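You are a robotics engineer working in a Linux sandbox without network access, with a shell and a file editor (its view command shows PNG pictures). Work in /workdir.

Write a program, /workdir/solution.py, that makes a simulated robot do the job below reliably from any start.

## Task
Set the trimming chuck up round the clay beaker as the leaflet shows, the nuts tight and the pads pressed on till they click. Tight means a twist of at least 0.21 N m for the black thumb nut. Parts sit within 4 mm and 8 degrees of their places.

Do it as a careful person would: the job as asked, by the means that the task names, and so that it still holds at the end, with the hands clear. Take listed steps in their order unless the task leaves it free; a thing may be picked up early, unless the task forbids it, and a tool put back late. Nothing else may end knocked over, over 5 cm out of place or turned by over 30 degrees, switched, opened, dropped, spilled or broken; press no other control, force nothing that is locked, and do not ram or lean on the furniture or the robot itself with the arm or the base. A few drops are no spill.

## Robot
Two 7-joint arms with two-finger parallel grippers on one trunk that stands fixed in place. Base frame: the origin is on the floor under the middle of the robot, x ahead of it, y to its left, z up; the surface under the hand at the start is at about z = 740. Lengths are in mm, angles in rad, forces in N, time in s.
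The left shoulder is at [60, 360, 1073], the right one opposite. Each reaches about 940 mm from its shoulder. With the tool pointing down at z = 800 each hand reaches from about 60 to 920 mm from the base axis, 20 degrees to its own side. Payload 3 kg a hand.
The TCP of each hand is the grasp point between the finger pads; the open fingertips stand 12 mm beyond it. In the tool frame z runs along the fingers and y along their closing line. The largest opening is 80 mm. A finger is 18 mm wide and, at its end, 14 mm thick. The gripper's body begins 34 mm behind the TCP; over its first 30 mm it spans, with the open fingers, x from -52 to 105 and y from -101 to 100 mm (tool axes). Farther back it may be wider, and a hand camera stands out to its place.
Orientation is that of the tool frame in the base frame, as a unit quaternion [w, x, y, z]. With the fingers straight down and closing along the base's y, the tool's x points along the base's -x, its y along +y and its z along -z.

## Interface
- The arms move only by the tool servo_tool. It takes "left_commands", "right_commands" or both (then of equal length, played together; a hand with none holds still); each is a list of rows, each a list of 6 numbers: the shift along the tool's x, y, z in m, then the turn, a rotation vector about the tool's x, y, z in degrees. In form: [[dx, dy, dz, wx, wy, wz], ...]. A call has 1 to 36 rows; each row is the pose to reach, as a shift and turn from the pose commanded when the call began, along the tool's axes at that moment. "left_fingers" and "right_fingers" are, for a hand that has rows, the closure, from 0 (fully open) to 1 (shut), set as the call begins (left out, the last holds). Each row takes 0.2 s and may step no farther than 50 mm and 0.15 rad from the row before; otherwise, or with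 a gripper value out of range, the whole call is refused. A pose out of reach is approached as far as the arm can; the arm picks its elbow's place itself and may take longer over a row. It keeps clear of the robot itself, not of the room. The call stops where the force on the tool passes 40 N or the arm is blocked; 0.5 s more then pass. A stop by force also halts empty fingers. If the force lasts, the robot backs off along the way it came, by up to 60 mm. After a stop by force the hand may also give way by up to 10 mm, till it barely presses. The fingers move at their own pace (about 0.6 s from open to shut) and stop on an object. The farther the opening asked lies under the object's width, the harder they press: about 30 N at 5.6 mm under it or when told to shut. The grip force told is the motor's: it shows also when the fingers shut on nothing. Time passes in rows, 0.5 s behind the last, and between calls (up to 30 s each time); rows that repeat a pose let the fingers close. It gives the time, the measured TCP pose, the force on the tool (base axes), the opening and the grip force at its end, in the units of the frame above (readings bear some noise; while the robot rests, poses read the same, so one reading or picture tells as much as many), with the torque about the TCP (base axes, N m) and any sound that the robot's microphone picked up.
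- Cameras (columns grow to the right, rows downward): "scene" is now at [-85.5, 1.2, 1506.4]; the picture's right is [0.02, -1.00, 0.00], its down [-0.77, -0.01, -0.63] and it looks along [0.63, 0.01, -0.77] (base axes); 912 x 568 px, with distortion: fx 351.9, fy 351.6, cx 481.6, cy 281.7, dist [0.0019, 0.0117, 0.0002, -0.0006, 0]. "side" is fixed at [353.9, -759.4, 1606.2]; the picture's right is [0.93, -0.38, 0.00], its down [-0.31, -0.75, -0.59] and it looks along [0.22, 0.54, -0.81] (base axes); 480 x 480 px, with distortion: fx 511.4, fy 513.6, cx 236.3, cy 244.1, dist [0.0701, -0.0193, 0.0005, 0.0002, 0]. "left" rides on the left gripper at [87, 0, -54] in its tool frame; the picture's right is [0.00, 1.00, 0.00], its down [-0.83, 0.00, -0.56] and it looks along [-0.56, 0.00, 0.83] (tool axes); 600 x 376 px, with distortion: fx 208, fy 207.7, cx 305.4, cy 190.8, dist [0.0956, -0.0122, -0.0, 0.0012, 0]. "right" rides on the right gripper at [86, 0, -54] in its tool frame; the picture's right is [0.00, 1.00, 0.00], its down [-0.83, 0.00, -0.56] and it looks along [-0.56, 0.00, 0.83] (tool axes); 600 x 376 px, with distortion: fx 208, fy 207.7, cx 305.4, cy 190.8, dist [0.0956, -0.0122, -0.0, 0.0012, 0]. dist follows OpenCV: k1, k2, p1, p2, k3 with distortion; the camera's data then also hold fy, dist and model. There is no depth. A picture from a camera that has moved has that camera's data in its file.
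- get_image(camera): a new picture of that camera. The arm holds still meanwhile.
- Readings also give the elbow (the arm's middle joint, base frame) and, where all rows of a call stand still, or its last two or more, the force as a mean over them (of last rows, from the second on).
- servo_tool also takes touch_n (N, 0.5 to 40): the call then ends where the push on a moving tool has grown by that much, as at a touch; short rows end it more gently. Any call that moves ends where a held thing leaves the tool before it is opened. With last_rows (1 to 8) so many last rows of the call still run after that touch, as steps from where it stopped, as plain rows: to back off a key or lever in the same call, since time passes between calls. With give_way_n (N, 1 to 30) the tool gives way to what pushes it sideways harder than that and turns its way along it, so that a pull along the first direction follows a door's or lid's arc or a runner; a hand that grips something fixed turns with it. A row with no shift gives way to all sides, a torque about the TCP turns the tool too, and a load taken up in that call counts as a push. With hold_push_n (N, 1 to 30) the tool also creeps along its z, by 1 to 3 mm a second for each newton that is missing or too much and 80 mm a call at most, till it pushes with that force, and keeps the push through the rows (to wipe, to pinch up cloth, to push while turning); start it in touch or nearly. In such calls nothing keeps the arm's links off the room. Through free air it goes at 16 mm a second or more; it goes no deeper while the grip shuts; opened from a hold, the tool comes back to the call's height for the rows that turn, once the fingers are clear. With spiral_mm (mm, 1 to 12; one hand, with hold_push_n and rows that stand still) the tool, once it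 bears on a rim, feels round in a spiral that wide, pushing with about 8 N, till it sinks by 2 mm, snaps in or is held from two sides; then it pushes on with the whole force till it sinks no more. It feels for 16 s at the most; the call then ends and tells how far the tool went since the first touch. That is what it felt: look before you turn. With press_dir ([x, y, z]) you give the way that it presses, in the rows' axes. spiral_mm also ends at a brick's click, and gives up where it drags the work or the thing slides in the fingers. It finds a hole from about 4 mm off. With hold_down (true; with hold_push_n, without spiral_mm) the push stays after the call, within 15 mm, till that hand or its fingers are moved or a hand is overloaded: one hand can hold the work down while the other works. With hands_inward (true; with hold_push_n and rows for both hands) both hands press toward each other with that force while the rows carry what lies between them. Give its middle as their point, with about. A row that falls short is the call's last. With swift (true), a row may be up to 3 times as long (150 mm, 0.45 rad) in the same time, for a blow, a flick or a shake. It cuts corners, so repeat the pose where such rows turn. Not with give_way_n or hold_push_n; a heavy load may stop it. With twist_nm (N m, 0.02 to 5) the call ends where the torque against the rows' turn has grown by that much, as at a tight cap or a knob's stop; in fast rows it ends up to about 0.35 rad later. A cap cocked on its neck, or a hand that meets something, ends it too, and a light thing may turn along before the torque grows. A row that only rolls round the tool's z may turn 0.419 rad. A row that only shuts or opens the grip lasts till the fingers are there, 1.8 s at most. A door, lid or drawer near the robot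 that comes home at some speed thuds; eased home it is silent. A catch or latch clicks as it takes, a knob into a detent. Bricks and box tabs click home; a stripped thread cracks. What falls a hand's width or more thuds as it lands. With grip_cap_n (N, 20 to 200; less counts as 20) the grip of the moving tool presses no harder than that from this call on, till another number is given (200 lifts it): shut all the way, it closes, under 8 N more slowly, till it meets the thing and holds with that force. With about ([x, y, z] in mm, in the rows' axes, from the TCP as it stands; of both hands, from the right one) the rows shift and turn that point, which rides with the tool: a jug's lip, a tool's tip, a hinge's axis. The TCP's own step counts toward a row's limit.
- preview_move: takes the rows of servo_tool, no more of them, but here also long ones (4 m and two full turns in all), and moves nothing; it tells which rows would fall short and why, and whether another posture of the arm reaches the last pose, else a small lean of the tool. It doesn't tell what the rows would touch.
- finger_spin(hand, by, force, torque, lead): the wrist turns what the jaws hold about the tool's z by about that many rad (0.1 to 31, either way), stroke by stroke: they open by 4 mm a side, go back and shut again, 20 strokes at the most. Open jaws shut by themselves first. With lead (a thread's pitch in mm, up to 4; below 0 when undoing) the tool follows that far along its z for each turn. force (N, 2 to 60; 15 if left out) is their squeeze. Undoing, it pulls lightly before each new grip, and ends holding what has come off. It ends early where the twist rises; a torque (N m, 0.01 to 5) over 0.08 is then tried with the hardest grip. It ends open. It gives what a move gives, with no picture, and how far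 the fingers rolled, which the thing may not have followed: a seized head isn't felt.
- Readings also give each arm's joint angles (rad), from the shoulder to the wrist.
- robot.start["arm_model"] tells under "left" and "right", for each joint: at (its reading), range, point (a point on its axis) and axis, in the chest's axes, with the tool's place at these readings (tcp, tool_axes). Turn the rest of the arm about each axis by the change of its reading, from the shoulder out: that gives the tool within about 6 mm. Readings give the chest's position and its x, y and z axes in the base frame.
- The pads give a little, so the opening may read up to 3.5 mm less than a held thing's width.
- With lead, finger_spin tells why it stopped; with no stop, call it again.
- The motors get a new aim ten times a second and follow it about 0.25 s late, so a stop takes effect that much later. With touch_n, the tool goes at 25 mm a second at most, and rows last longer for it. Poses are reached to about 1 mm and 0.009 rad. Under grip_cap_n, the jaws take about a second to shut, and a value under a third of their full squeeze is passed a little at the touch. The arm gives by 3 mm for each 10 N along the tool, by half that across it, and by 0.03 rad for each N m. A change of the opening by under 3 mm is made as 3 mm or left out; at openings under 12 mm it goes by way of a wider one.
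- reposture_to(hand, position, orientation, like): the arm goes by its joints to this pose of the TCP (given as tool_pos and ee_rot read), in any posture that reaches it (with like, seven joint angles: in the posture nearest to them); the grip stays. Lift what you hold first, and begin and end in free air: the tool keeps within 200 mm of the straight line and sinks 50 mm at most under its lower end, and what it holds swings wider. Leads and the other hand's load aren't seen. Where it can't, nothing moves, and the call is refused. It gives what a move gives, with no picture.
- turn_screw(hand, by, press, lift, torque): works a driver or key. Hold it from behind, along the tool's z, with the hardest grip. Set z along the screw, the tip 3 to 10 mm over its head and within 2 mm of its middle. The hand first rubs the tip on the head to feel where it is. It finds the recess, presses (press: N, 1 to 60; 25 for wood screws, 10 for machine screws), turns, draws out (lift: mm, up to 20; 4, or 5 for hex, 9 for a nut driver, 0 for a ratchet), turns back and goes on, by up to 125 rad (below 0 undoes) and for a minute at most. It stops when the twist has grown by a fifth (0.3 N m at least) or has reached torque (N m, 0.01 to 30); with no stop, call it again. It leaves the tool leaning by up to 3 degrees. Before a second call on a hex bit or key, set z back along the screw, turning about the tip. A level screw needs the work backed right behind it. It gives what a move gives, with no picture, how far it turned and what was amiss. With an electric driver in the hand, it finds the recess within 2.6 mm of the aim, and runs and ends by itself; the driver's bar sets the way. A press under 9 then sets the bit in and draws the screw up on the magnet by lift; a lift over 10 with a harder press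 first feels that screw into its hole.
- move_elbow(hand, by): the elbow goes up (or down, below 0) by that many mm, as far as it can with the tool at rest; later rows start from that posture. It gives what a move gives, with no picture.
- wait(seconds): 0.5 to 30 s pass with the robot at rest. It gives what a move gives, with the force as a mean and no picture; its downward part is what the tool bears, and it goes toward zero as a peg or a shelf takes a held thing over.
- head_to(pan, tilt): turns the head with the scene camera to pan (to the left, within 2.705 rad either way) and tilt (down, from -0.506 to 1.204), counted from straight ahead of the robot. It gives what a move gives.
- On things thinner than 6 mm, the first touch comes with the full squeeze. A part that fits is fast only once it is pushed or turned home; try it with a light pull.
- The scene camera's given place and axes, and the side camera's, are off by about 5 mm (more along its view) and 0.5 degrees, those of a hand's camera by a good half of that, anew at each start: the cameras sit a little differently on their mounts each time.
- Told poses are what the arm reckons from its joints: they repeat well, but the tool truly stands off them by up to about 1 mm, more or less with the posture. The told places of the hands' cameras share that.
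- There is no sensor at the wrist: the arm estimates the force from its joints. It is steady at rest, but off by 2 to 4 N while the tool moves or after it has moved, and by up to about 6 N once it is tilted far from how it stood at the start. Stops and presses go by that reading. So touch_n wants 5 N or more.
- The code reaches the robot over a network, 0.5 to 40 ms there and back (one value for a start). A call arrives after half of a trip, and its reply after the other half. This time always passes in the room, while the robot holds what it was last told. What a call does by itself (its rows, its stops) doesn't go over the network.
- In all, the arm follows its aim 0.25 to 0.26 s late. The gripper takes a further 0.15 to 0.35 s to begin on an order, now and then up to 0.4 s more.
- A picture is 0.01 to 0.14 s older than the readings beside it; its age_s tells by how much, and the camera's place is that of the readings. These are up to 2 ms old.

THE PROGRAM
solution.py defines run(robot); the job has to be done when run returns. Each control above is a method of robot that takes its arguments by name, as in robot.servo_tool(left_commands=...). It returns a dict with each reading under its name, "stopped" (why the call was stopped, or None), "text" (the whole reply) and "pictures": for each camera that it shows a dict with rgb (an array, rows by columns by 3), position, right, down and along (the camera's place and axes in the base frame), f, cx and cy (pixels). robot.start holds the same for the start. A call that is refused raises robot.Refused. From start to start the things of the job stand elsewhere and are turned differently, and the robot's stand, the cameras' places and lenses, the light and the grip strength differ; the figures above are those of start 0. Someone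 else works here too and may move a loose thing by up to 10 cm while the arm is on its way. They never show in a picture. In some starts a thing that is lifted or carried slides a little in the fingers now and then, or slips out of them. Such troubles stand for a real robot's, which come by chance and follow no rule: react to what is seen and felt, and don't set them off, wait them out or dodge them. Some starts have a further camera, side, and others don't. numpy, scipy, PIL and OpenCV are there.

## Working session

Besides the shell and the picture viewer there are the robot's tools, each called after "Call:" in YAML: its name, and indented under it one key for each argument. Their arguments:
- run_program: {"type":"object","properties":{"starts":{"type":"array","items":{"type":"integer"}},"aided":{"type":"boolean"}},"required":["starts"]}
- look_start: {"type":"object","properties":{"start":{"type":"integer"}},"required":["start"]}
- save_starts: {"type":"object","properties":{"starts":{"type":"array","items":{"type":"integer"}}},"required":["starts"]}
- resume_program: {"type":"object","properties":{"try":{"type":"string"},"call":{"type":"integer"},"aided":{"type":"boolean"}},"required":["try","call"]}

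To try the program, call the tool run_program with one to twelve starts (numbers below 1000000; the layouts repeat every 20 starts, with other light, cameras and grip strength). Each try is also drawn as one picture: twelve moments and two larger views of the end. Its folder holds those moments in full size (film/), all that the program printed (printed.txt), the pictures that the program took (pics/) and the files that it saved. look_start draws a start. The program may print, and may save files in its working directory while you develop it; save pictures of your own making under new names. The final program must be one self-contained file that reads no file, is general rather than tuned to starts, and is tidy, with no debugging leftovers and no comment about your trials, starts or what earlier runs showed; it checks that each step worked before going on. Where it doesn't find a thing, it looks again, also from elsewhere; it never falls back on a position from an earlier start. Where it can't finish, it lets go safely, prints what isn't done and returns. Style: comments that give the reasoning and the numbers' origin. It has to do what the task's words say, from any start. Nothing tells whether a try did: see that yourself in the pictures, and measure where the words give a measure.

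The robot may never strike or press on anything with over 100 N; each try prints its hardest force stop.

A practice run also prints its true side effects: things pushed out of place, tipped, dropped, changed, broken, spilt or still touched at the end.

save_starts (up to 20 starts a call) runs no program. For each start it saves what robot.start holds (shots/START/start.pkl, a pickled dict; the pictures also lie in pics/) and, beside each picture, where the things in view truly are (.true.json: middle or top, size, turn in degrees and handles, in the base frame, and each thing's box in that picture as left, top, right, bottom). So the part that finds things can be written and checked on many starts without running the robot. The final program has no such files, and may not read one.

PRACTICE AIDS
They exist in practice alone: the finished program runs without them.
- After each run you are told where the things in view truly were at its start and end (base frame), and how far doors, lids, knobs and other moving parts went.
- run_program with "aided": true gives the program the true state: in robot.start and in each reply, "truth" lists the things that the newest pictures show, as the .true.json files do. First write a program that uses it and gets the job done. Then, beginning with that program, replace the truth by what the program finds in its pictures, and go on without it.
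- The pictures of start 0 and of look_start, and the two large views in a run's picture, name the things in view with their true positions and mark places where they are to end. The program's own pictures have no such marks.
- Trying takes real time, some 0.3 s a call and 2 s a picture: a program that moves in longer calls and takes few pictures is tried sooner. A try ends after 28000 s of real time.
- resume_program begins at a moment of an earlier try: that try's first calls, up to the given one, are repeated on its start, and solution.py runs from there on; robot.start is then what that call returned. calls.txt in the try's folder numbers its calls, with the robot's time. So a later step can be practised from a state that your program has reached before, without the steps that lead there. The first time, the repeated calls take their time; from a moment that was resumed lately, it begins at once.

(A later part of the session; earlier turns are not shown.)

Call:
run_program:
  starts: [22,23,24,25,26,28,29,30,31,35,36,38]

```text
start 22: the program ran to its end; ended at 1755 s after 1065 calls; force stops 0; side effects: none; picture: runs/018_start22/film.png
truly, at the start (base frame, mm): chuck plate middle [615.0, 25.0, 789.0], turned -90.0 degrees; chuck jaw middle [751.0, 312.0, 761.0], turned 84.0 degrees; nylon washer middle [630.0, -145.0, 766.0], turned -90.0 degrees; steel chuck post middle [705.0, -165.0, 787.0], turned -90.0 degrees; chuck jaw middle [568.0, 261.0, 761.0], turned 148.0 degrees; nylon washer middle [630.0, -195.0, 766.0], turned -90.0 degrees; steel chuck post middle [705.0, -220.0, 787.0], turned -90.0 degrees; chuck jaw middle [666.0, 350.0, 761.0], turned -20.0 degrees; nylon washer middle [630.0, -245.0, 766.0], turned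 -90.0 degrees; steel chuck post middle [705.0, -275.0, 787.0], turned -90.0 degrees; cork mat middle [485.0, 205.0, 758.0], turned -90.0 degrees; wooden centring cone middle [537.0, 351.0, 771.0], turned 75.0 degrees; upturned clay beaker middle [454.0, 367.0, 796.0], turned 21.0 degrees; brass trimming spinner middle [455.0, 71.0, 762.0], turned -105.0 degrees; black thumb nut middle [574.0, -147.0, 760.0], turned 169.0 degrees; rubber pad middle [480.0, -145.0, 765.0], turned 90.0 degrees
truly, at the end (base frame, mm): chuck plate middle [615.0, 26.0, 789.0], turned -90.0 degrees; chuck jaw middle [580.0, -35.0, 791.0], turned -120.0 degrees; nylon washer middle [569.0, 108.0, 802.0], turned -91.0 degrees; steel chuck post middle [659.0, 25.0, 817.0], turned -91.0 degrees; chuck jaw middle [580.0, 88.0, 791.0], turned 119.0 degrees; nylon washer middle [709.0, 26.0, 802.0], turned -91.0 degrees; steel chuck post middle [595.0, 63.0, 817.0], turned -74.0 degrees; chuck jaw middle [688.0, 25.0, 791.0], turned 0.0 degrees; nylon washer middle [568.0, -56.0, 802.0], turned -31.0 degrees; steel chuck post middle [595.0, -10.0, 817.0], turned -14.0 degrees; cork mat middle [616.0, 25.0, 788.0], turned -75.0 degrees; wooden centring cone middle [616.0, 26.0, 813.0], turned 71.0 degrees; upturned clay beaker middle [616.0, 26.0, 838.0], turned 23.0 degrees; brass trimming spinner middle [617.0, 26.0, 886.0], turned -104.0 degrees; black thumb nut middle [569.0, 107.0, 812.0], turned 164.0 degrees; rubber pad middle [595.0, 63.0, 849.0], turned 89.0 degrees
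Trying again: the jaw is not where it was.
The chuck is set up.
calls [1065, 146] cpu 122

start 23: the program ran to its end; ended at 1955 s after 1192 calls; force stops 0; side effects: chuck beaker on the floor; picture: runs/018_start23/film.png
truly, at the start (base frame, mm): chuck plate middle [665.0, 25.0, 789.0], turned -90.0 degrees; chuck jaw middle [791.0, 237.0, 761.0], turned 84.0 degrees; nylon washer middle [680.0, -145.0, 766.0], turned -90.0 degrees; steel chuck post middle [755.0, -165.0, 787.0], turned -90.0 degrees; chuck jaw middle [737.0, 274.0, 761.0], turned 97.0 degrees; nylon washer middle [680.0, -195.0, 766.0], turned -90.0 degrees; steel chuck post middle [755.0, -220.0, 787.0], turned -90.0 degrees; chuck jaw middle [666.0, 428.0, 749.0], turned -2.0 degrees; nylon washer middle [680.0, -245.0, 766.0], turned -90.0 degrees; steel chuck post middle [755.0, -275.0, 787.0], turned -90.0 degrees; cork mat middle [474.0, 215.0, 755.0], turned 0.0 degrees; wooden centring cone middle [516.0, 302.0, 771.0], turned 123.0 degrees; upturned clay beaker middle [504.0, 380.0, 796.0], turned 177.0 degrees; brass trimming spinner middle [520.0, 110.0, 762.0], turned -90.0 degrees; black thumb nut middle [515.0, 53.0, 760.0], turned 3.0 degrees; rubber pad middle [506.0, -103.0, 765.0], turned 13.0 degrees
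truly, at the end (base frame, mm): chuck plate middle [666.0, 24.0, 789.0], turned -90.0 degrees; chuck jaw middle [630.0, 85.0, 791.0], turned 120.0 degrees; nylon washer middle [619.0, -58.0, 802.0], turned -14.0 degrees; steel chuck post middle [645.0, -13.0, 817.0], turned -90.0 degrees; chuck jaw middle [737.0, 24.0, 791.0], turned 1.0 degrees; nylon washer middle [760.0, 24.0, 802.0], turned -60.0 degrees; steel chuck post middle [708.0, 24.0, 817.0], turned -89.0 degrees; chuck jaw middle [630.0, -38.0, 791.0], turned -120.0 degrees; nylon washer middle [619.0, 105.0, 802.0], turned -150.0 degrees; steel chuck post middle [644.0, 61.0, 817.0], turned -90.0 degrees; cork mat middle [666.0, 24.0, 788.0], turned -55.0 degrees; wooden centring cone middle [665.0, 24.0, 813.0], turned 122.0 degrees; upturned clay beaker middle [-560.0, 538.0, 29.0], turned 82.0 degrees; brass trimming spinner middle [520.0, 110.0, 762.0], turned -90.0 degrees; black thumb nut middle [760.0, 24.0, 812.0], turned -11.0 degrees; rubber pad middle [645.0, -13.0, 849.0], turned 11.0 degrees
Trying again: the thumb nut is not where it was.
Trying again: the beaker is not where it was.
Not finished: no beaker is to be found. Fitted so far: {'cork mat': 1, 'cone': 1, 'jaw': 3, 'washer': 3, 'thumb nut': 3, 'post': 3, 'pad': 3}.
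calls [1192, 197] cpu 164

start 24: the program ran to its end; ended at 1770 s after 1108 calls; force stops 0; side effects: none; picture: runs/018_start24/film.png
truly, at the start (base frame, mm): chuck plate middle [615.0, -25.0, 789.0], turned -90.0 degrees; chuck jaw middle [566.0, 167.0, 761.0], turned 116.0 degrees; nylon washer middle [630.0, -195.0, 766.0], turned -90.0 degrees; steel chuck post middle [705.0, -215.0, 787.0], turned -90.0 degrees; chuck jaw middle [468.0, 325.0, 761.0], turned -99.0 degrees; nylon washer middle [630.0, -245.0, 766.0], turned -90.0 degrees; steel chuck post middle [705.0, -270.0, 787.0], turned -90.0 degrees; chuck jaw middle [608.0, 281.0, 761.0], turned -94.0 degrees; nylon washer middle [630.0, -295.0, 766.0], turned -90.0 degrees; steel chuck post middle [705.0, -325.0, 787.0], turned -90.0 degrees; cork mat middle [485.0, 155.0, 758.0], turned -90.0 degrees; wooden centring cone middle [681.0, 252.0, 771.0], turned -28.0 degrees; upturned clay beaker middle [542.0, 384.0, 784.0], turned -173.0 degrees; brass trimming spinner middle [458.0, 52.0, 762.0], turned 163.0 degrees; black thumb nut middle [555.0, -195.0, 760.0], turned 90.0 degrees; rubber pad middle [480.0, -195.0, 765.0], turned 90.0 degrees
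truly, at the end (base frame, mm): chuck plate middle [615.0, -25.0, 789.0], turned -90.0 degrees; chuck jaw middle [580.0, -86.0, 791.0], turned -120.0 degrees; nylon washer middle [568.0, -106.0, 802.0], turned -14.0 degrees; steel chuck post middle [594.0, -61.0, 817.0], turned -15.0 degrees; chuck jaw middle [579.0, 38.0, 791.0], turned 120.0 degrees; nylon washer middle [709.0, -25.0, 802.0], turned -90.0 degrees; steel chuck post middle [594.0, 12.0, 817.0], turned -74.0 degrees; chuck jaw middle [687.0, -25.0, 791.0], turned 0.0 degrees; nylon washer middle [569.0, 57.0, 802.0], turned -150.0 degrees; steel chuck post middle [658.0, -25.0, 817.0], turned -90.0 degrees; cork mat middle [615.0, -26.0, 788.0], turned -77.0 degrees; wooden centring cone middle [616.0, -25.0, 813.0], turned -29.0 degrees; upturned clay beaker middle [615.0, -24.0, 838.0], turned -167.0 degrees; brass trimming spinner middle [616.0, -23.0, 886.0], turned 165.0 degrees; black thumb nut middle [568.0, 57.0, 812.0], turned 66.0 degrees; rubber pad middle [594.0, -61.0, 849.0], turned 88.0 degrees
The chuck is set up.
calls [1108, 134] cpu 111

start 25: the program ran to its end; ended at 1931 s after 1213 calls; force stops 0; side effects: none; picture: runs/018_start25/film.png
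truly, at the start (base frame, mm): chuck plate middle [515.0, -25.0, 789.0], turned -90.0 degrees; chuck jaw middle [586.0, 152.0, 761.0], turned 10.0 degrees; nylon washer middle [530.0, -195.0, 766.0], turned -90.0 degrees; steel chuck post middle [605.0, -215.0, 787.0], turned -90.0 degrees; chuck jaw middle [624.0, 231.0, 761.0], turned 103.0 degrees; nylon washer middle [530.0, -245.0, 766.0], turned -90.0 degrees; steel chuck post middle [605.0, -270.0, 787.0], turned -90.0 degrees; chuck jaw middle [538.0, 395.0, 749.0], turned 3.0 degrees; nylon washer middle [530.0, -295.0, 766.0], turned -90.0 degrees; steel chuck post middle [605.0, -325.0, 787.0], turned -90.0 degrees; cork mat middle [385.0, 155.0, 758.0], turned -90.0 degrees; wooden centring cone middle [616.0, 328.0, 771.0], turned -168.0 degrees; upturned clay beaker middle [416.0, 396.0, 784.0], turned 43.0 degrees; brass trimming spinner middle [370.0, 60.0, 762.0], turned -90.0 degrees; black thumb nut middle [422.0, -174.0, 760.0], turned 90.0 degrees; rubber pad middle [469.0, -175.0, 765.0], turned -138.0 degrees
truly, at the end (base frame, mm): chuck plate middle [516.0, -25.0, 789.0], turned -90.0 degrees; chuck jaw middle [588.0, -25.0, 791.0], turned 0.0 degrees; nylon washer middle [470.0, 57.0, 802.0], turned -90.0 degrees; steel chuck post middle [559.0, -25.0, 817.0], turned -90.0 degrees; chuck jaw middle [480.0, -86.0, 791.0], turned -120.0 degrees; nylon washer middle [469.0, -106.0, 802.0], turned -46.0 degrees; steel chuck post middle [496.0, 12.0, 817.0], turned -90.0 degrees; chuck jaw middle [482.0, 38.0, 791.0], turned 120.0 degrees; nylon washer middle [610.0, -25.0, 802.0], turned -91.0 degrees; steel chuck post middle [494.0, -61.0, 817.0], turned -91.0 degrees; cork mat middle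 [516.0, -24.0, 788.0], turned -88.0 degrees; wooden centring cone middle [516.0, -25.0, 813.0], turned -166.0 degrees; upturned clay beaker middle [518.0, -25.0, 838.0], turned 42.0 degrees; brass trimming spinner middle [517.0, -25.0, 886.0], turned -91.0 degrees; black thumb nut middle [468.0, -106.0, 812.0], turned 75.0 degrees; rubber pad middle [494.0, -61.0, 849.0], turned -139.0 degrees
The chuck is set up.
calls [1213, 135] cpu 154

start 26: the program ran to its end; ended at 2038 s after 1318 calls; force stops 1, the hardest at 40 N; side effects: none; picture: runs/018_start26/film.png
truly, at the start (base frame, mm): chuck plate middle [715.0, -25.0, 789.0], turned -90.0 degrees; chuck jaw middle [802.0, 147.0, 761.0], turned -159.0 degrees; nylon washer middle [730.0, -195.0, 766.0], turned -90.0 degrees; steel chuck post middle [805.0, -215.0, 787.0], turned -90.0 degrees; chuck jaw middle [711.0, 260.0, 761.0], turned -170.0 degrees; nylon washer middle [730.0, -245.0, 766.0], turned -90.0 degrees; steel chuck post middle [805.0, -270.0, 787.0], turned -90.0 degrees; chuck jaw middle [781.0, 312.0, 761.0], turned 171.0 degrees; nylon washer middle [730.0, -295.0, 766.0], turned -90.0 degrees; steel chuck post middle [805.0, -325.0, 787.0], turned -90.0 degrees; cork mat middle [610.0, 186.0, 758.0], turned 101.0 degrees; wooden centring cone middle [563.0, 336.0, 771.0], turned -97.0 degrees; upturned clay beaker middle [658.0, 382.0, 784.0], turned -107.0 degrees; brass trimming spinner middle [570.0, 60.0, 762.0], turned -90.0 degrees; black thumb nut middle [557.0, -125.0, 760.0], turned 56.0 degrees; rubber pad middle [564.0, -29.0, 765.0], turned 180.0 degrees
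truly, at the end (base frame, mm): chuck plate middle [714.0, -24.0, 789.0], turned -90.0 degrees; chuck jaw middle [678.0, 38.0, 791.0], turned 119.0 degrees; nylon washer middle [667.0, 58.0, 802.0], turned -91.0 degrees; steel chuck post middle [757.0, -24.0, 817.0], turned -88.0 degrees; chuck jaw middle [786.0, -24.0, 791.0], turned 0.0 degrees; nylon washer middle [809.0, -24.0, 802.0], turned -86.0 degrees; steel chuck post middle [693.0, -62.0, 817.0], turned -84.0 degrees; chuck jaw middle [678.0, -87.0, 791.0], turned -120.0 degrees; nylon washer middle [667.0, -106.0, 802.0], turned -29.0 degrees; steel chuck post middle [692.0, 13.0, 817.0], turned -91.0 degrees; cork mat middle [714.0, -24.0, 788.0], turned 87.0 degrees; wooden centring cone middle [715.0, -25.0, 813.0], turned -47.0 degrees; upturned clay beaker middle [715.0, -25.0, 838.0], turned -116.0 degrees; brass trimming spinner middle [715.0, -25.0, 886.0], turned -91.0 degrees; black thumb nut middle [667.0, -106.0, 812.0], turned 46.0 degrees; rubber pad middle [757.0, -24.0, 849.0], turned 172.0 degrees
Trying again: the jaw slipped out of the fingers.
Trying again: the thumb nut is stiff before it is down.
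The chuck is set up.
calls [1318, 155] cpu 184

start 28: the program ran to its end; ended at 1952 s after 1226 calls; force stops 0; side effects: none; picture: runs/018_start28/film.png
truly, at the start (base frame, mm): chuck plate middle [615.0, 75.0, 789.0], turned -90.0 degrees; chuck jaw middle [741.0, 439.0, 761.0], turned -153.0 degrees; nylon washer middle [630.0, -95.0, 766.0], turned -90.0 degrees; steel chuck post middle [705.0, -115.0, 787.0], turned -90.0 degrees; chuck jaw middle [442.0, 360.0, 761.0], turned -18.0 degrees; nylon washer middle [630.0, -145.0, 766.0], turned -90.0 degrees; steel chuck post middle [705.0, -170.0, 787.0], turned -90.0 degrees; chuck jaw middle [640.0, 445.0, 761.0], turned -64.0 degrees; nylon washer middle [630.0, -195.0, 766.0], turned -90.0 degrees; steel chuck post middle [705.0, -225.0, 787.0], turned -90.0 degrees; cork mat middle [713.0, 256.0, 758.0], turned -163.0 degrees; wooden centring cone middle [557.0, 305.0, 771.0], turned 79.0 degrees; upturned clay beaker middle [473.0, 520.0, 769.0], turned -1.0 degrees; brass trimming spinner middle [470.0, 160.0, 762.0], turned -90.0 degrees; black thumb nut middle [534.0, -116.0, 760.0], turned 58.0 degrees; rubber pad middle [481.0, -124.0, 765.0], turned -107.0 degrees
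truly, at the end (base frame, mm): chuck plate middle [615.0, 74.0, 789.0], turned -89.0 degrees; chuck jaw middle [581.0, 12.0, 791.0], turned -119.0 degrees; nylon washer middle [709.0, 76.0, 802.0], turned -90.0 degrees; steel chuck post middle [596.0, 37.0, 817.0], turned -119.0 degrees; chuck jaw middle [578.0, 136.0, 791.0], turned 120.0 degrees; nylon washer middle [570.0, -8.0, 802.0], turned -60.0 degrees; steel chuck post middle [658.0, 75.0, 817.0], turned -89.0 degrees; chuck jaw middle [687.0, 75.0, 791.0], turned 1.0 degrees; nylon washer middle [568.0, 155.0, 802.0], turned -134.0 degrees; steel chuck post middle [706.0, -225.0, 787.0], turned -77.0 degrees; cork mat middle [616.0, 74.0, 788.0], turned -162.0 degrees; wooden centring cone middle [616.0, 74.0, 813.0], turned 78.0 degrees; upturned clay beaker middle [511.0, 279.0, 796.0], turned -162.0 degrees; brass trimming spinner middle [470.0, 160.0, 762.0], turned -90.0 degrees; black thumb nut middle [709.0, 75.0, 812.0], turned 50.0 degrees; rubber pad middle [481.0, -124.0, 765.0], turned -107.0 degrees
Trying again: the fingers did not get round the washer.
Trying again: the fingers did not get round the washer.
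Trying again: the fingers did not get round the washer.
Trying again: the fingers did not get round the washer.
Trying again: the post is not where it was.
Not finished: no post is to be found. Fitted so far: {'cork mat': 1, 'cone': 1, 'jaw': 3, 'washer': 3, 'thumb nut': 3, 'post': 2}.
calls [1226, 209] cpu 147

start 29: the program ran to its end; ended at 291 s after 195 calls; force stops 0; side effects: none; picture: runs/018_start29/film.png
truly, at the start (base frame, mm): chuck plate middle [515.0, 25.0, 789.0], turned -90.0 degrees; chuck jaw middle [484.0, 226.0, 761.0], turned -9.0 degrees; nylon washer middle [530.0, -145.0, 766.0], turned -90.0 degrees; steel chuck post middle [605.0, -165.0, 787.0], turned -90.0 degrees; chuck jaw middle [603.0, 273.0, 761.0], turned 27.0 degrees; nylon washer middle [530.0, -195.0, 766.0], turned -90.0 degrees; steel chuck post middle [605.0, -220.0, 787.0], turned -90.0 degrees; chuck jaw middle [464.0, 392.0, 761.0], turned -165.0 degrees; nylon washer middle [530.0, -245.0, 766.0], turned -90.0 degrees; steel chuck post middle [605.0, -275.0, 787.0], turned -90.0 degrees; cork mat middle [328.0, 183.0, 756.0], turned -141.0 degrees; wooden centring cone middle [544.0, 418.0, 759.0], turned -172.0 degrees; upturned clay beaker middle [340.0, 300.0, 796.0], turned 59.0 degrees; brass trimming spinner middle [365.0, -24.0, 762.0], turned 171.0 degrees; black thumb nut middle [455.0, -145.0, 760.0], turned 90.0 degrees; rubber pad middle [380.0, -145.0, 765.0], turned 90.0 degrees
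truly, at the end (base frame, mm): chuck plate middle [515.0, 25.0, 789.0], turned -90.0 degrees; chuck jaw middle [484.0, 226.0, 761.0], turned -9.0 degrees; nylon washer middle [530.0, -145.0, 766.0], turned -90.0 degrees; steel chuck post middle [605.0, -165.0, 787.0], turned -90.0 degrees; chuck jaw middle [603.0, 273.0, 761.0], turned 27.0 degrees; nylon washer middle [530.0, -195.0, 766.0], turned -90.0 degrees; steel chuck post middle [605.0, -220.0, 787.0], turned -90.0 degrees; chuck jaw middle [464.0, 392.0, 761.0], turned -165.0 degrees; nylon washer middle [530.0, -245.0, 766.0], turned -90.0 degrees; steel chuck post middle [605.0, -275.0, 787.0], turned -90.0 degrees; cork mat middle [328.0, 183.0, 756.0], turned -141.0 degrees; wooden centring cone middle [544.0, 418.0, 759.0], turned -172.0 degrees; upturned clay beaker middle [340.0, 300.0, 796.0], turned 59.0 degrees; brass trimming spinner middle [365.0, -24.0, 762.0], turned 171.0 degrees; black thumb nut middle [455.0, -145.0, 760.0], turned 90.0 degrees; rubber pad middle [380.0, -145.0, 765.0], turned 90.0 degrees
Not finished: row 6 steps farther than a row can; nothing moved. Fitted so far: {}.
calls [195, 49] cpu 39

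start 30: the program ran to its end; ended at 1736 s after 1033 calls; force stops 0; side effects: none; picture: runs/018_start30/film.png
truly, at the start (base frame, mm): chuck plate middle [665.0, 25.0, 789.0], turned -90.0 degrees; chuck jaw middle [640.0, 233.0, 761.0], turned -3.0 degrees; nylon washer middle [680.0, -145.0, 766.0], turned -90.0 degrees; steel chuck post middle [755.0, -165.0, 787.0], turned -90.0 degrees; chuck jaw middle [692.0, 310.0, 761.0], turned 120.0 degrees; nylon washer middle [680.0, -195.0, 766.0], turned -90.0 degrees; steel chuck post middle [755.0, -220.0, 787.0], turned -90.0 degrees; chuck jaw middle [660.0, 447.0, 749.0], turned 154.0 degrees; nylon washer middle [680.0, -245.0, 766.0], turned -90.0 degrees; steel chuck post middle [755.0, -275.0, 787.0], turned -90.0 degrees; cork mat middle [482.0, 219.0, 757.0], turned -172.0 degrees; wooden centring cone middle [580.0, 326.0, 771.0], turned 81.0 degrees; upturned clay beaker middle [558.0, 459.0, 769.0], turned -178.0 degrees; brass trimming spinner middle [520.0, 110.0, 762.0], turned -90.0 degrees; black thumb nut middle [630.0, -147.0, 760.0], turned -63.0 degrees; rubber pad middle [547.0, -146.0, 765.0], turned 175.0 degrees
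truly, at the end (base frame, mm): chuck plate middle [666.0, 25.0, 789.0], turned -90.0 degrees; chuck jaw middle [738.0, 24.0, 791.0], turned 0.0 degrees; nylon washer middle [618.0, -57.0, 802.0], turned -15.0 degrees; steel chuck post middle [645.0, -13.0, 817.0], turned -90.0 degrees; chuck jaw middle [630.0, -38.0, 791.0], turned -120.0 degrees; nylon washer middle [760.0, 24.0, 802.0], turned -61.0 degrees; steel chuck post middle [644.0, 62.0, 817.0], turned -74.0 degrees; chuck jaw middle [630.0, 87.0, 791.0], turned 120.0 degrees; nylon washer middle [619.0, 106.0, 802.0], turned -151.0 degrees; steel chuck post middle [709.0, 24.0, 817.0], turned -90.0 degrees; cork mat middle [666.0, 24.0, 788.0], turned 156.0 degrees; wooden centring cone middle [666.0, 25.0, 813.0], turned 79.0 degrees; upturned clay beaker middle [666.0, 26.0, 838.0], turned -1.0 degrees; brass trimming spinner middle [665.0, 27.0, 886.0], turned -91.0 degrees; black thumb nut middle [760.0, 24.0, 812.0], turned -70.0 degrees; rubber pad middle [645.0, -13.0, 849.0], turned 172.0 degrees
The chuck is set up.
calls [1033, 133] cpu 139

start 31: the program ran to its end; ended at 1852 s after 1182 calls; force stops 0; side effects: none; picture: runs/018_start31/film.png
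truly, at the start (base frame, mm): chuck plate middle [615.0, 75.0, 789.0], turned -90.0 degrees; chuck jaw middle [663.0, 255.0, 761.0], turned 180.0 degrees; nylon washer middle [630.0, -95.0, 766.0], turned -90.0 degrees; steel chuck post middle [705.0, -115.0, 787.0], turned -90.0 degrees; chuck jaw middle [636.0, 476.0, 749.0], turned -165.0 degrees; nylon washer middle [630.0, -145.0, 766.0], turned -90.0 degrees; steel chuck post middle [705.0, -170.0, 787.0], turned -90.0 degrees; chuck jaw middle [688.0, 356.0, 761.0], turned -150.0 degrees; nylon washer middle [630.0, -195.0, 766.0], turned -90.0 degrees; steel chuck post middle [705.0, -225.0, 787.0], turned -90.0 degrees; cork mat middle [476.0, 244.0, 758.0], turned -163.0 degrees; wooden centring cone middle [562.0, 341.0, 771.0], turned -103.0 degrees; upturned clay beaker middle [489.0, 478.0, 784.0], turned 175.0 degrees; brass trimming spinner middle [470.0, 160.0, 762.0], turned -90.0 degrees; black thumb nut middle [529.0, -93.0, 760.0], turned 11.0 degrees; rubber pad middle [725.0, -77.0, 765.0], turned 148.0 degrees
truly, at the end (base frame, mm): chuck plate middle [615.0, 76.0, 789.0], turned -90.0 degrees; chuck jaw middle [580.0, 14.0, 791.0], turned -120.0 degrees; nylon washer middle [709.0, 76.0, 802.0], turned -89.0 degrees; steel chuck post middle [595.0, 39.0, 817.0], turned -90.0 degrees; chuck jaw middle [580.0, 138.0, 791.0], turned 120.0 degrees; nylon washer middle [568.0, 157.0, 802.0], turned 13.0 degrees; steel chuck post middle [659.0, 76.0, 817.0], turned -90.0 degrees; chuck jaw middle [688.0, 75.0, 791.0], turned 0.0 degrees; nylon washer middle [569.0, -6.0, 802.0], turned -40.0 degrees; steel chuck post middle [594.0, 113.0, 817.0], turned -90.0 degrees; cork mat middle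 [616.0, 76.0, 788.0], turned -147.0 degrees; wooden centring cone middle [616.0, 76.0, 813.0], turned -108.0 degrees; upturned clay beaker middle [616.0, 76.0, 838.0], turned -153.0 degrees; brass trimming spinner middle [616.0, 76.0, 886.0], turned -92.0 degrees; black thumb nut middle [709.0, 76.0, 812.0], turned 8.0 degrees; rubber pad middle [659.0, 76.0, 849.0], turned 148.0 degrees
Trying again: the jaw slipped out of the fingers.
The chuck is set up.
calls [1182, 147] cpu 131

start 35: the program ran to its end; ended at 1765 s after 1126 calls; force stops 0; side effects: none; picture: runs/018_start35/film.png
truly, at the start (base frame, mm): chuck plate middle [615.0, -75.0, 789.0], turned -90.0 degrees; chuck jaw middle [623.0, 105.0, 761.0], turned -34.0 degrees; nylon washer middle [630.0, -245.0, 766.0], turned -90.0 degrees; steel chuck post middle [705.0, -265.0, 787.0], turned -90.0 degrees; chuck jaw middle [642.0, 332.0, 755.0], turned -53.0 degrees; nylon washer middle [630.0, -295.0, 766.0], turned -90.0 degrees; steel chuck post middle [705.0, -320.0, 787.0], turned -90.0 degrees; chuck jaw middle [706.0, 183.0, 761.0], turned 1.0 degrees; nylon washer middle [630.0, -345.0, 766.0], turned -90.0 degrees; steel chuck post middle [705.0, -375.0, 787.0], turned -90.0 degrees; cork mat middle [485.0, 105.0, 758.0], turned -90.0 degrees; wooden centring cone middle [497.0, 176.0, 771.0], turned 104.0 degrees; upturned clay beaker middle [507.0, 326.0, 784.0], turned 96.0 degrees; brass trimming spinner middle [456.0, -35.0, 762.0], turned 38.0 degrees; black thumb nut middle [551.0, -282.0, 760.0], turned 66.0 degrees; rubber pad middle [502.0, -242.0, 765.0], turned 111.0 degrees
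truly, at the end (base frame, mm): chuck plate middle [615.0, -75.0, 789.0], turned -90.0 degrees; chuck jaw middle [580.0, -13.0, 791.0], turned 119.0 degrees; nylon washer middle [709.0, -76.0, 802.0], turned -99.0 degrees; steel chuck post middle [657.0, -76.0, 817.0], turned -90.0 degrees; chuck jaw middle [579.0, -136.0, 791.0], turned -120.0 degrees; nylon washer middle [568.0, 6.0, 802.0], turned -91.0 degrees; steel chuck post middle [593.0, -111.0, 817.0], turned -74.0 degrees; chuck jaw middle [687.0, -76.0, 791.0], turned 0.0 degrees; nylon washer middle [568.0, -157.0, 802.0], turned -60.0 degrees; steel chuck post middle [594.0, -38.0, 817.0], turned -91.0 degrees; cork mat middle [616.0, -75.0, 788.0], turned -92.0 degrees; wooden centring cone middle [615.0, -75.0, 813.0], turned 103.0 degrees; upturned clay beaker middle [617.0, -75.0, 838.0], turned 89.0 degrees; brass trimming spinner middle [617.0, -75.0, 886.0], turned 35.0 degrees; black thumb nut middle [567.0, -156.0, 812.0], turned 53.0 degrees; rubber pad middle [593.0, -111.0, 849.0], turned 115.0 degrees
Trying again: the cork mat is not where it was.
Trying again: the thumb nut slipped out of the fingers.
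The chuck is set up.
calls [1126, 145] cpu 118

start 36: the program ran to its end; ended at 1887 s after 1157 calls; force stops 0; side effects: none; picture: runs/018_start36/film.png
truly, at the start (base frame, mm): chuck plate middle [565.0, -75.0, 789.0], turned -90.0 degrees; chuck jaw middle [684.0, 107.0, 761.0], turned 174.0 degrees; nylon washer middle [580.0, -245.0, 766.0], turned -90.0 degrees; steel chuck post middle [655.0, -265.0, 787.0], turned -90.0 degrees; chuck jaw middle [649.0, 271.0, 761.0], turned 75.0 degrees; nylon washer middle [580.0, -295.0, 766.0], turned -90.0 degrees; steel chuck post middle [655.0, -320.0, 787.0], turned -90.0 degrees; chuck jaw middle [492.0, 343.0, 749.0], turned -44.0 degrees; nylon washer middle [580.0, -345.0, 766.0], turned -90.0 degrees; steel chuck post middle [655.0, -375.0, 787.0], turned -90.0 degrees; cork mat middle [382.0, 77.0, 757.0], turned 169.0 degrees; wooden centring cone middle [398.0, 293.0, 771.0], turned -93.0 degrees; upturned clay beaker middle [443.0, 166.0, 796.0], turned -127.0 degrees; brass trimming spinner middle [413.0, -82.0, 762.0], turned -32.0 degrees; black thumb nut middle [518.0, -249.0, 760.0], turned 106.0 degrees; rubber pad middle [453.0, -242.0, 765.0], turned -152.0 degrees
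truly, at the end (base frame, mm): chuck plate middle [565.0, -75.0, 789.0], turned -91.0 degrees; chuck jaw middle [531.0, -12.0, 791.0], turned 119.0 degrees; nylon washer middle [659.0, -77.0, 802.0], turned -76.0 degrees; steel chuck post middle [607.0, -76.0, 817.0], turned -73.0 degrees; chuck jaw middle [636.0, -77.0, 791.0], turned -1.0 degrees; nylon washer middle [520.0, 7.0, 802.0], turned -121.0 degrees; steel chuck post middle [545.0, -38.0, 817.0], turned -75.0 degrees; chuck jaw middle [529.0, -136.0, 791.0], turned -121.0 degrees; nylon washer middle [517.0, -156.0, 802.0], turned -46.0 degrees; steel chuck post middle [544.0, -111.0, 817.0], turned -2.0 degrees; cork mat middle [566.0, -76.0, 788.0], turned 137.0 degrees; wooden centring cone middle [565.0, -76.0, 813.0], turned -101.0 degrees; upturned clay beaker middle [565.0, -76.0, 838.0], turned -123.0 degrees; brass trimming spinner middle [564.0, -76.0, 886.0], turned -33.0 degrees; black thumb nut middle [517.0, -156.0, 812.0], turned 100.0 degrees; rubber pad middle [607.0, -76.0, 849.0], turned -158.0 degrees
Trying again: the cone is not where it was.
The chuck is set up.
calls [1157, 146] cpu 139

start 38: the program ran to its end; ended at 1668 s after 997 calls; force stops 0; side effects: none; picture: runs/018_start38/film.png
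truly, at the start (base frame, mm): chuck plate middle [565.0, 75.0, 789.0], turned -90.0 degrees; chuck jaw middle [613.0, 255.0, 761.0], turned -180.0 degrees; nylon washer middle [580.0, -95.0, 766.0], turned -90.0 degrees; steel chuck post middle [655.0, -115.0, 787.0], turned -90.0 degrees; chuck jaw middle [505.0, 477.0, 756.0], turned -81.0 degrees; nylon washer middle [580.0, -145.0, 766.0], turned -90.0 degrees; steel chuck post middle [655.0, -170.0, 787.0], turned -90.0 degrees; chuck jaw middle [665.0, 397.0, 761.0], turned -112.0 degrees; nylon washer middle [580.0, -195.0, 766.0], turned -90.0 degrees; steel chuck post middle [655.0, -225.0, 787.0], turned -90.0 degrees; cork mat middle [399.0, 48.0, 758.0], turned -86.0 degrees; wooden centring cone middle [409.0, 463.0, 766.0], turned 164.0 degrees; upturned clay beaker middle [522.0, 365.0, 796.0], turned 162.0 degrees; brass trimming spinner middle [409.0, 191.0, 762.0], turned 48.0 degrees; black thumb nut middle [505.0, -95.0, 760.0], turned 90.0 degrees; rubber pad middle [411.0, -21.0, 765.0], turned 168.0 degrees
truly, at the end (base frame, mm): chuck plate middle [565.0, 75.0, 789.0], turned -91.0 degrees; chuck jaw middle [530.0, 138.0, 791.0], turned 119.0 degrees; nylon washer middle [659.0, 74.0, 802.0], turned -91.0 degrees; steel chuck post middle [544.0, 39.0, 817.0], turned -91.0 degrees; chuck jaw middle [529.0, 14.0, 791.0], turned -121.0 degrees; nylon washer middle [519.0, 157.0, 802.0], turned -151.0 degrees; steel chuck post middle [607.0, 74.0, 817.0], turned -107.0 degrees; chuck jaw middle [636.0, 74.0, 791.0], turned -1.0 degrees; nylon washer middle [517.0, -6.0, 802.0], turned -59.0 degrees; steel chuck post middle [655.0, -225.0, 787.0], turned -93.0 degrees; cork mat middle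 [565.0, 75.0, 788.0], turned -73.0 degrees; wooden centring cone middle [565.0, 75.0, 813.0], turned 165.0 degrees; upturned clay beaker middle [522.0, 365.0, 796.0], turned 162.0 degrees; brass trimming spinner middle [409.0, 191.0, 762.0], turned 48.0 degrees; black thumb nut middle [659.0, 74.0, 812.0], turned 75.0 degrees; rubber pad middle [411.0, -21.0, 765.0], turned 167.0 degrees
Trying again: the jaw slipped out of the fingers.
Trying again: the jaw slipped out of the fingers.
Trying again: the post slipped out of the fingers.
Not finished: the post can not be gripped where it lies. Fitted so far: {'cork mat': 1, 'cone': 1, 'jaw': 3, 'washer': 3, 'thumb nut': 3, 'post': 2}.
calls [997, 144] cpu 111
```

```bash
cd /workdir; python rep.py 018_start23 018_start28 018_start38 | cut -c1-230; tail -12 runs/018_start29/log.txt | cut -c1-220
```

```text
== runs/018_start23
  272 left jaw lean 0 b 0 spiral ['the left tool went since the first touch: [-0.9, 0.5, -19.3]', 'stopped in row 23 (left hand): it sank and bears again
  607 right thumb nut lean 0 b 0 ['heard: thud, thud']
  672 right thumb nut lean 5 b 5 !! Mishap('the thumb nut is not where it was')
  1007 left beaker lean 5 b 5 !! Mishap('the beaker is not where it was')
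  1191 left beaker lean 5 b 5 !! Unfinished('no beaker is to be found')
  nuts -------------SS@804.2 -------------S@804.4 -------------S@804.1 snap 14 14 20 | insp aker0.23  nut0.06 post0.50 | conf | elbow 8
== runs/018_start28
  405 right washer lean 0 b 0 . servo r 3 t585 [ 633.  -192.9  787.5] F [-3.1 -0.9  2.9] Tz-0.07 w36.6 y74.79 {'touch_n': 9} ["stopped in row 3 (right hand): the force on the tool changed by as much as was asked; the commanded pos
  414 right washer lean 0 b 0 !! Mishap('the fingers did not get round the washer')
  420 right washer lean 0 b 0 . servo r 3 t602 [ 632.4 -193.   787.2] F [-2.7 -0.7  3.1] Tz-0.05 w35.9 y75.05 {'touch_n': 9} ["stopped in row 3 (right hand): the force on the tool changed by as much as was asked; the commanded pos
  431 right washer lean 0 b 0 !! Mishap('the fingers did not get round the washer')
  438 right washer lean 0 b 0 . servo r 3 t621 [ 631.9 -193.2  787.4] F [-3.   0.   3.5] Tz-0.03 w35.9 y75.21 {'touch_n': 9} ["stopped in row 3 (right hand): the force on the tool changed by as much as was asked; the commanded pos
  449 right washer lean 0 b 0 !! Mishap('the fingers did not get round the washer')
  456 right washer lean 0 b 0 . servo r 3 t640 [ 631.7 -193.1  787.3] F [-0.4 -2.8  2.7] Tz0.12 w36.1 y74.79 {'touch_n': 9} ["stopped in row 3 (right hand): the force on the tool changed by as much as was asked; the commanded pose
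  465 right washer lean 0 b 0 !! Mishap('the fingers did not get round the washer')
  479 right washer lean 0 b 0 chuck plate [ 1.3  1.5 -0.3  0.  -0.   0.1] a0.75
  821 right thumb nut lean 10 b 10 chuck plate [-1.4 -1.7 -0.4 -0.   0.1  0.1] a0.58
  967 > lay_down left beaker at [473.4 518.3 767.6] cost 1.6 lean 50 b 40 open 69.5 to [510.4 275.6 752. ]
  973 left beaker lean 50 b 40 chuck plate [-2.1 -1.8  0.5 -0.   0.   0. ] a0.68
  1003 left post lean 13 b 100 !! Mishap('the post is not where it was')
  1223 left post lean 13 b 100 !! Unfinished('no post is to be found')
  nuts -------------S@803.6 -------S------S@805.0 -------------S@804.4 snap | insp post0.09 | conf post0.45 | elbow 10
== runs/018_start38
  261 left jaw lean 5 b 5 . servo l 4 t383 [665.2 397.1 876.8] F [-0.3  0.7  2.7] Tz0.19 w0.0 y-111.81  ['stopped in row 4 (left hand): the held thing left the tool; the commanded pose is now the measured one']
  262 left jaw lean 5 b 5 !! Mishap('the jaw slipped out of the fingers')
  325 left jaw lean 0 b 0 . servo l 4 t476 [613.2 256.3 876.1] F [1.3 1.2 1. ] Tz0.02 w0.0 y-180.00  ['stopped in row 4 (left hand): the held thing left the tool; the commanded pose is now the measured one']
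  326 left jaw lean 0 b 0 !! Mishap('the jaw slipped out of the fingers')
  890 right post lean 0 b 0 . servo r 5 t1532 [ 655.3 -225.7  836.6] F [ 0.4 -0.6  0.2] Tz0.03 w0.0 y59.59  ['stopped in row 5 (right hand): the held thing left the tool; the commanded pose is now the measured one']
  891 right post lean 0 b 0 !! Mishap('the post slipped out of the fingers')
  995 right post lean 0 b 0 !! Unfinished('the post can not be gripped where it lies')
  nuts ----S--------S@804.3 -------------SS@803.8 -------------S@803.9 snap | insp post0.38 | conf | elbow 5
 187   . servo r 2 t280 [ 474.7 -110.4  822.3] F [ 0.4  0.6 -1.1] Tz-0.06 w80.1 y59.85  
 188   . pic 48 right
 189   . servo r 12 t283 [ 455.4 -144.9  823. ] F [2.1 1.  0.7] Tz-0.15 w80.1 y-209.55 {'right_fingers': 0.0} 
 190   . servo r 2 t284 [ 455.4 -144.8  822.8] F [1.8 0.8 0.6] Tz-0.16 w80.1 y-209.80  
 191   . pic 49 right
 191   = 0.70 thumb nut[ 454.8 -144.9  760.3] t0
 191  > inspect beaker[ 274.1 -135.2  768.6] t91 0.43
 192   . servo r 3 t286 [ 455.2 -145.2  872.6] F [ 0.9  0.7 -0.3] Tz-0.11 w80.1 y-209.80  
 193   . servo r 18 t290 [ 391.5 -561.  1042.3] F [ 1.   0.1 -0.8] Tz-0.04 w80.1 y8.02  
 194   . servo r 2 t291 [ 380.3 -581.  1049.8] F [ 0.6  1.  -0.2] Tz-0.02 w80.1 y-0.23  
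 195   !! Refused('row 6 steps farther than a row can; nothing moved')
 195  !! Refused('row 6 steps farther than a row can; nothing moved')
```

View /workdir/runs/018_start23/film.png

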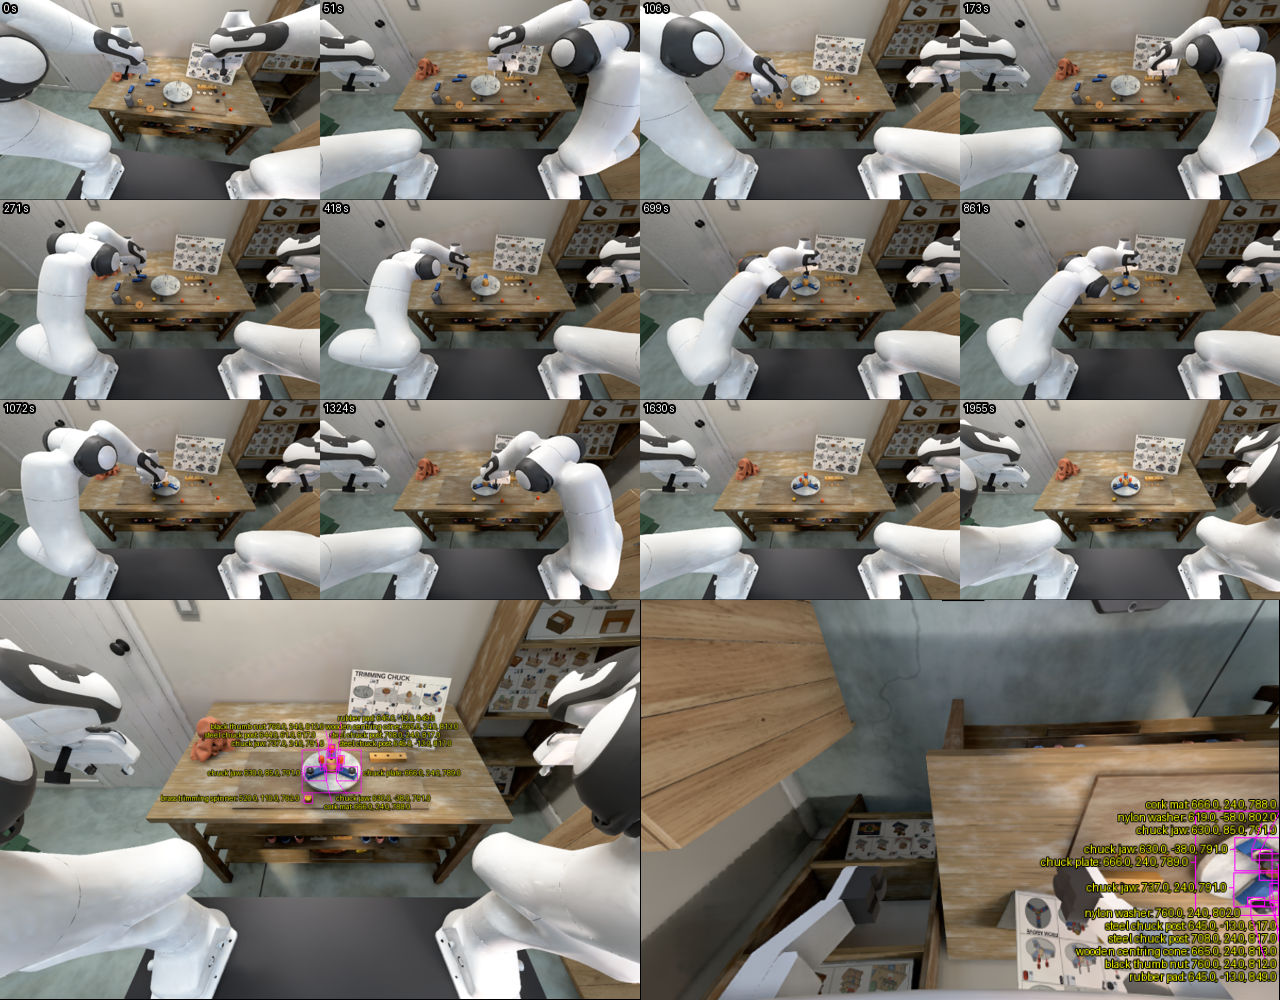

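```bash
cd /workdir && awk '{n=substr($0,1,4)+0; if (n>=598 && n<=610) print}' runs/018_start23/log.txt | cut -c1-190; grep -n "= .*beaker" runs/018_start23/log.txt | head -3;  echo; grep -E "^ *[0-9]+ +(> inspect|= -?0\.)" runs/018_start29/log.txt | grep "= " | cut -c1-80; echo; awk '{n=substr($0,1,4)+0; if (n>=890) print}' runs/018_start38/log.txt | grep -E "> take_stock|= |> move_to" | cut -c1-120
```

```text
 598  . servo l 2 t1022 [617.5 106.6 821.8] F [0.3 0.5 0.8] Tz0.00 w39.3 y10.10  
 599  . servo l 1 t1023 [617.6 106.1 821.8] F [ 0.2 -1.5  0.8] Tz0.00 w29.3 y10.10 {'grip_cap_n': 200, 'left_fingers': 1.0} 
 600  . servo l 20 t1028 [619.1 106.6 821.3] F [ 5.5 -2.4  1.4] Tz-0.17 w29.3 y-149.26 {'twist_nm': 0.3} 
 601  . servo l 1 t1029 [619.  106.6 821.2] F [-0.3 -0.2  0.6] Tz-0.19 w39.2 y-149.40 {'left_fingers': 0.51} 
 602  . servo l 20 t1034 [616.4 105.7 821.1] F [0.3 0.7 1.5] Tz-0.10 w39.2 y10.56  
 603  . servo l 2 t1034 [617.3 105.7 822.4] F [-0.6 -0.7  0.9] Tz-0.14 w39.2 y10.56  
 604  . servo l 1 t1036 [617.2 105.7 822.3] F [-0.7 -0.8  0.9] Tz-0.11 w27.3 y10.56 {'grip_cap_n': 200, 'left_fingers': 1.0} 
 605  . servo l 20 t1042 [619.6 106.7 821.6] F [ 2.7 -0.4  3.6] Tz-0.09 w27.3 y-149.62 {'twist_nm': 0.3} 
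 606  . servo l 1 t1043 [618.3 106.6 820.4] F [-0.2  0.2  1.3] Tz-0.09 w39.3 y-149.62 {'left_fingers': 0.51} 
 607  . servo l 21 t1048 [617.6 106.2 821.8] F [-1.6 -0.1  0.9] Tz-0.02 w39.3 y10.91  ['heard: thud, thud']
 608  . servo l 2 t1049 [617.6 106.4 821.7] F [-1.   1.1  0.5] Tz-0.06 w39.3 y10.44  
 609  . servo l 1 t1050 [617.6 106.2 821.7] F [-0.5  0.7  0.9] Tz-0.07 w29.3 y10.44 {'grip_cap_n': 200, 'left_fingers': 1.0} 
 610  . servo l 20 t1054 [618.8 106.4 821.4] F [0.3 3.2 0.6] Tz-0.06 w29.3 y-149.51 {'twist_nm': 0.3} 
54:  48   = 0.47 beaker[504.  379.9 796. ] t0
1291:1007    = 0.33 beaker[504.  379.9 796. ] t0
1322:1033   = 0.34 beaker[ 422.5 -477.4  768.9] t89

  48   = 0.89 jaw[464.2 392.4 760.8] t0
  54   = 0.71 cone[544.8 418.  758.4] t0
  62   = 0.92 jaw[603.7 273.2 760.8] t0
  70   = 0.89 jaw[484.5 225.9 760.8] t0
  81   = 0.78 cork mat[328.4 183.  755.5] t22
  93   = 0.80 spinner[365.7 -24.2 761.7] t0
 101   = 0.82 pad[ 381.  -145.1  765. ] t0
 107   = 0.81 thumb nut[ 368.9 -212.3  760.4] t0
 115   = 0.80 pad[ 409.2 -291.   765.1] t0
 126   = 0.65 thumb nut[ 503.  -353.7  753.7] t57
 136   = 0.79 pad[ 625.1 -325.6  765.1] t0
 143   = 0.51 post[ 605.2 -274.7  787. ] t0
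 149   = 0.51 post[ 605.1 -219.4  787. ] t0
 155   = 0.61 post[ 604.7 -164.7  787. ] t0
 163   = 0.77 washer[ 529.7 -144.8  765.7] t0
 173   = 0.77 washer[ 529.9 -194.6  765.7] t0
 183   = 0.73 washer[ 530.2 -244.5  765.7] t0
 191   = 0.70 thumb nut[ 454.8 -144.9  760.3] t0

 891 > take_stock
 920   = 0.38 post[772.1  -7.  745.5] t92
 948   = 0.46 post[ 761.7 -112.3  746.3] t90
 948 > move_toward post@[608.2  73.  782.4]
 971   = post[607.3  73.7 816.8] t1 0.67@782 0.58@785 0.51@789 0.48@792
 971  = post[607.3  73.7 816.8] t1
 971 > move_toward post@[544.1  38.5 781.7]
 995   = post[544.   38.6 816.5] t1 0.63@782 0.55@785 0.55@789 0.50@792
 995  = post[544.   38.6 816.5] t1
 995 > move_toward post@[543.9 112.4 781.7]
```

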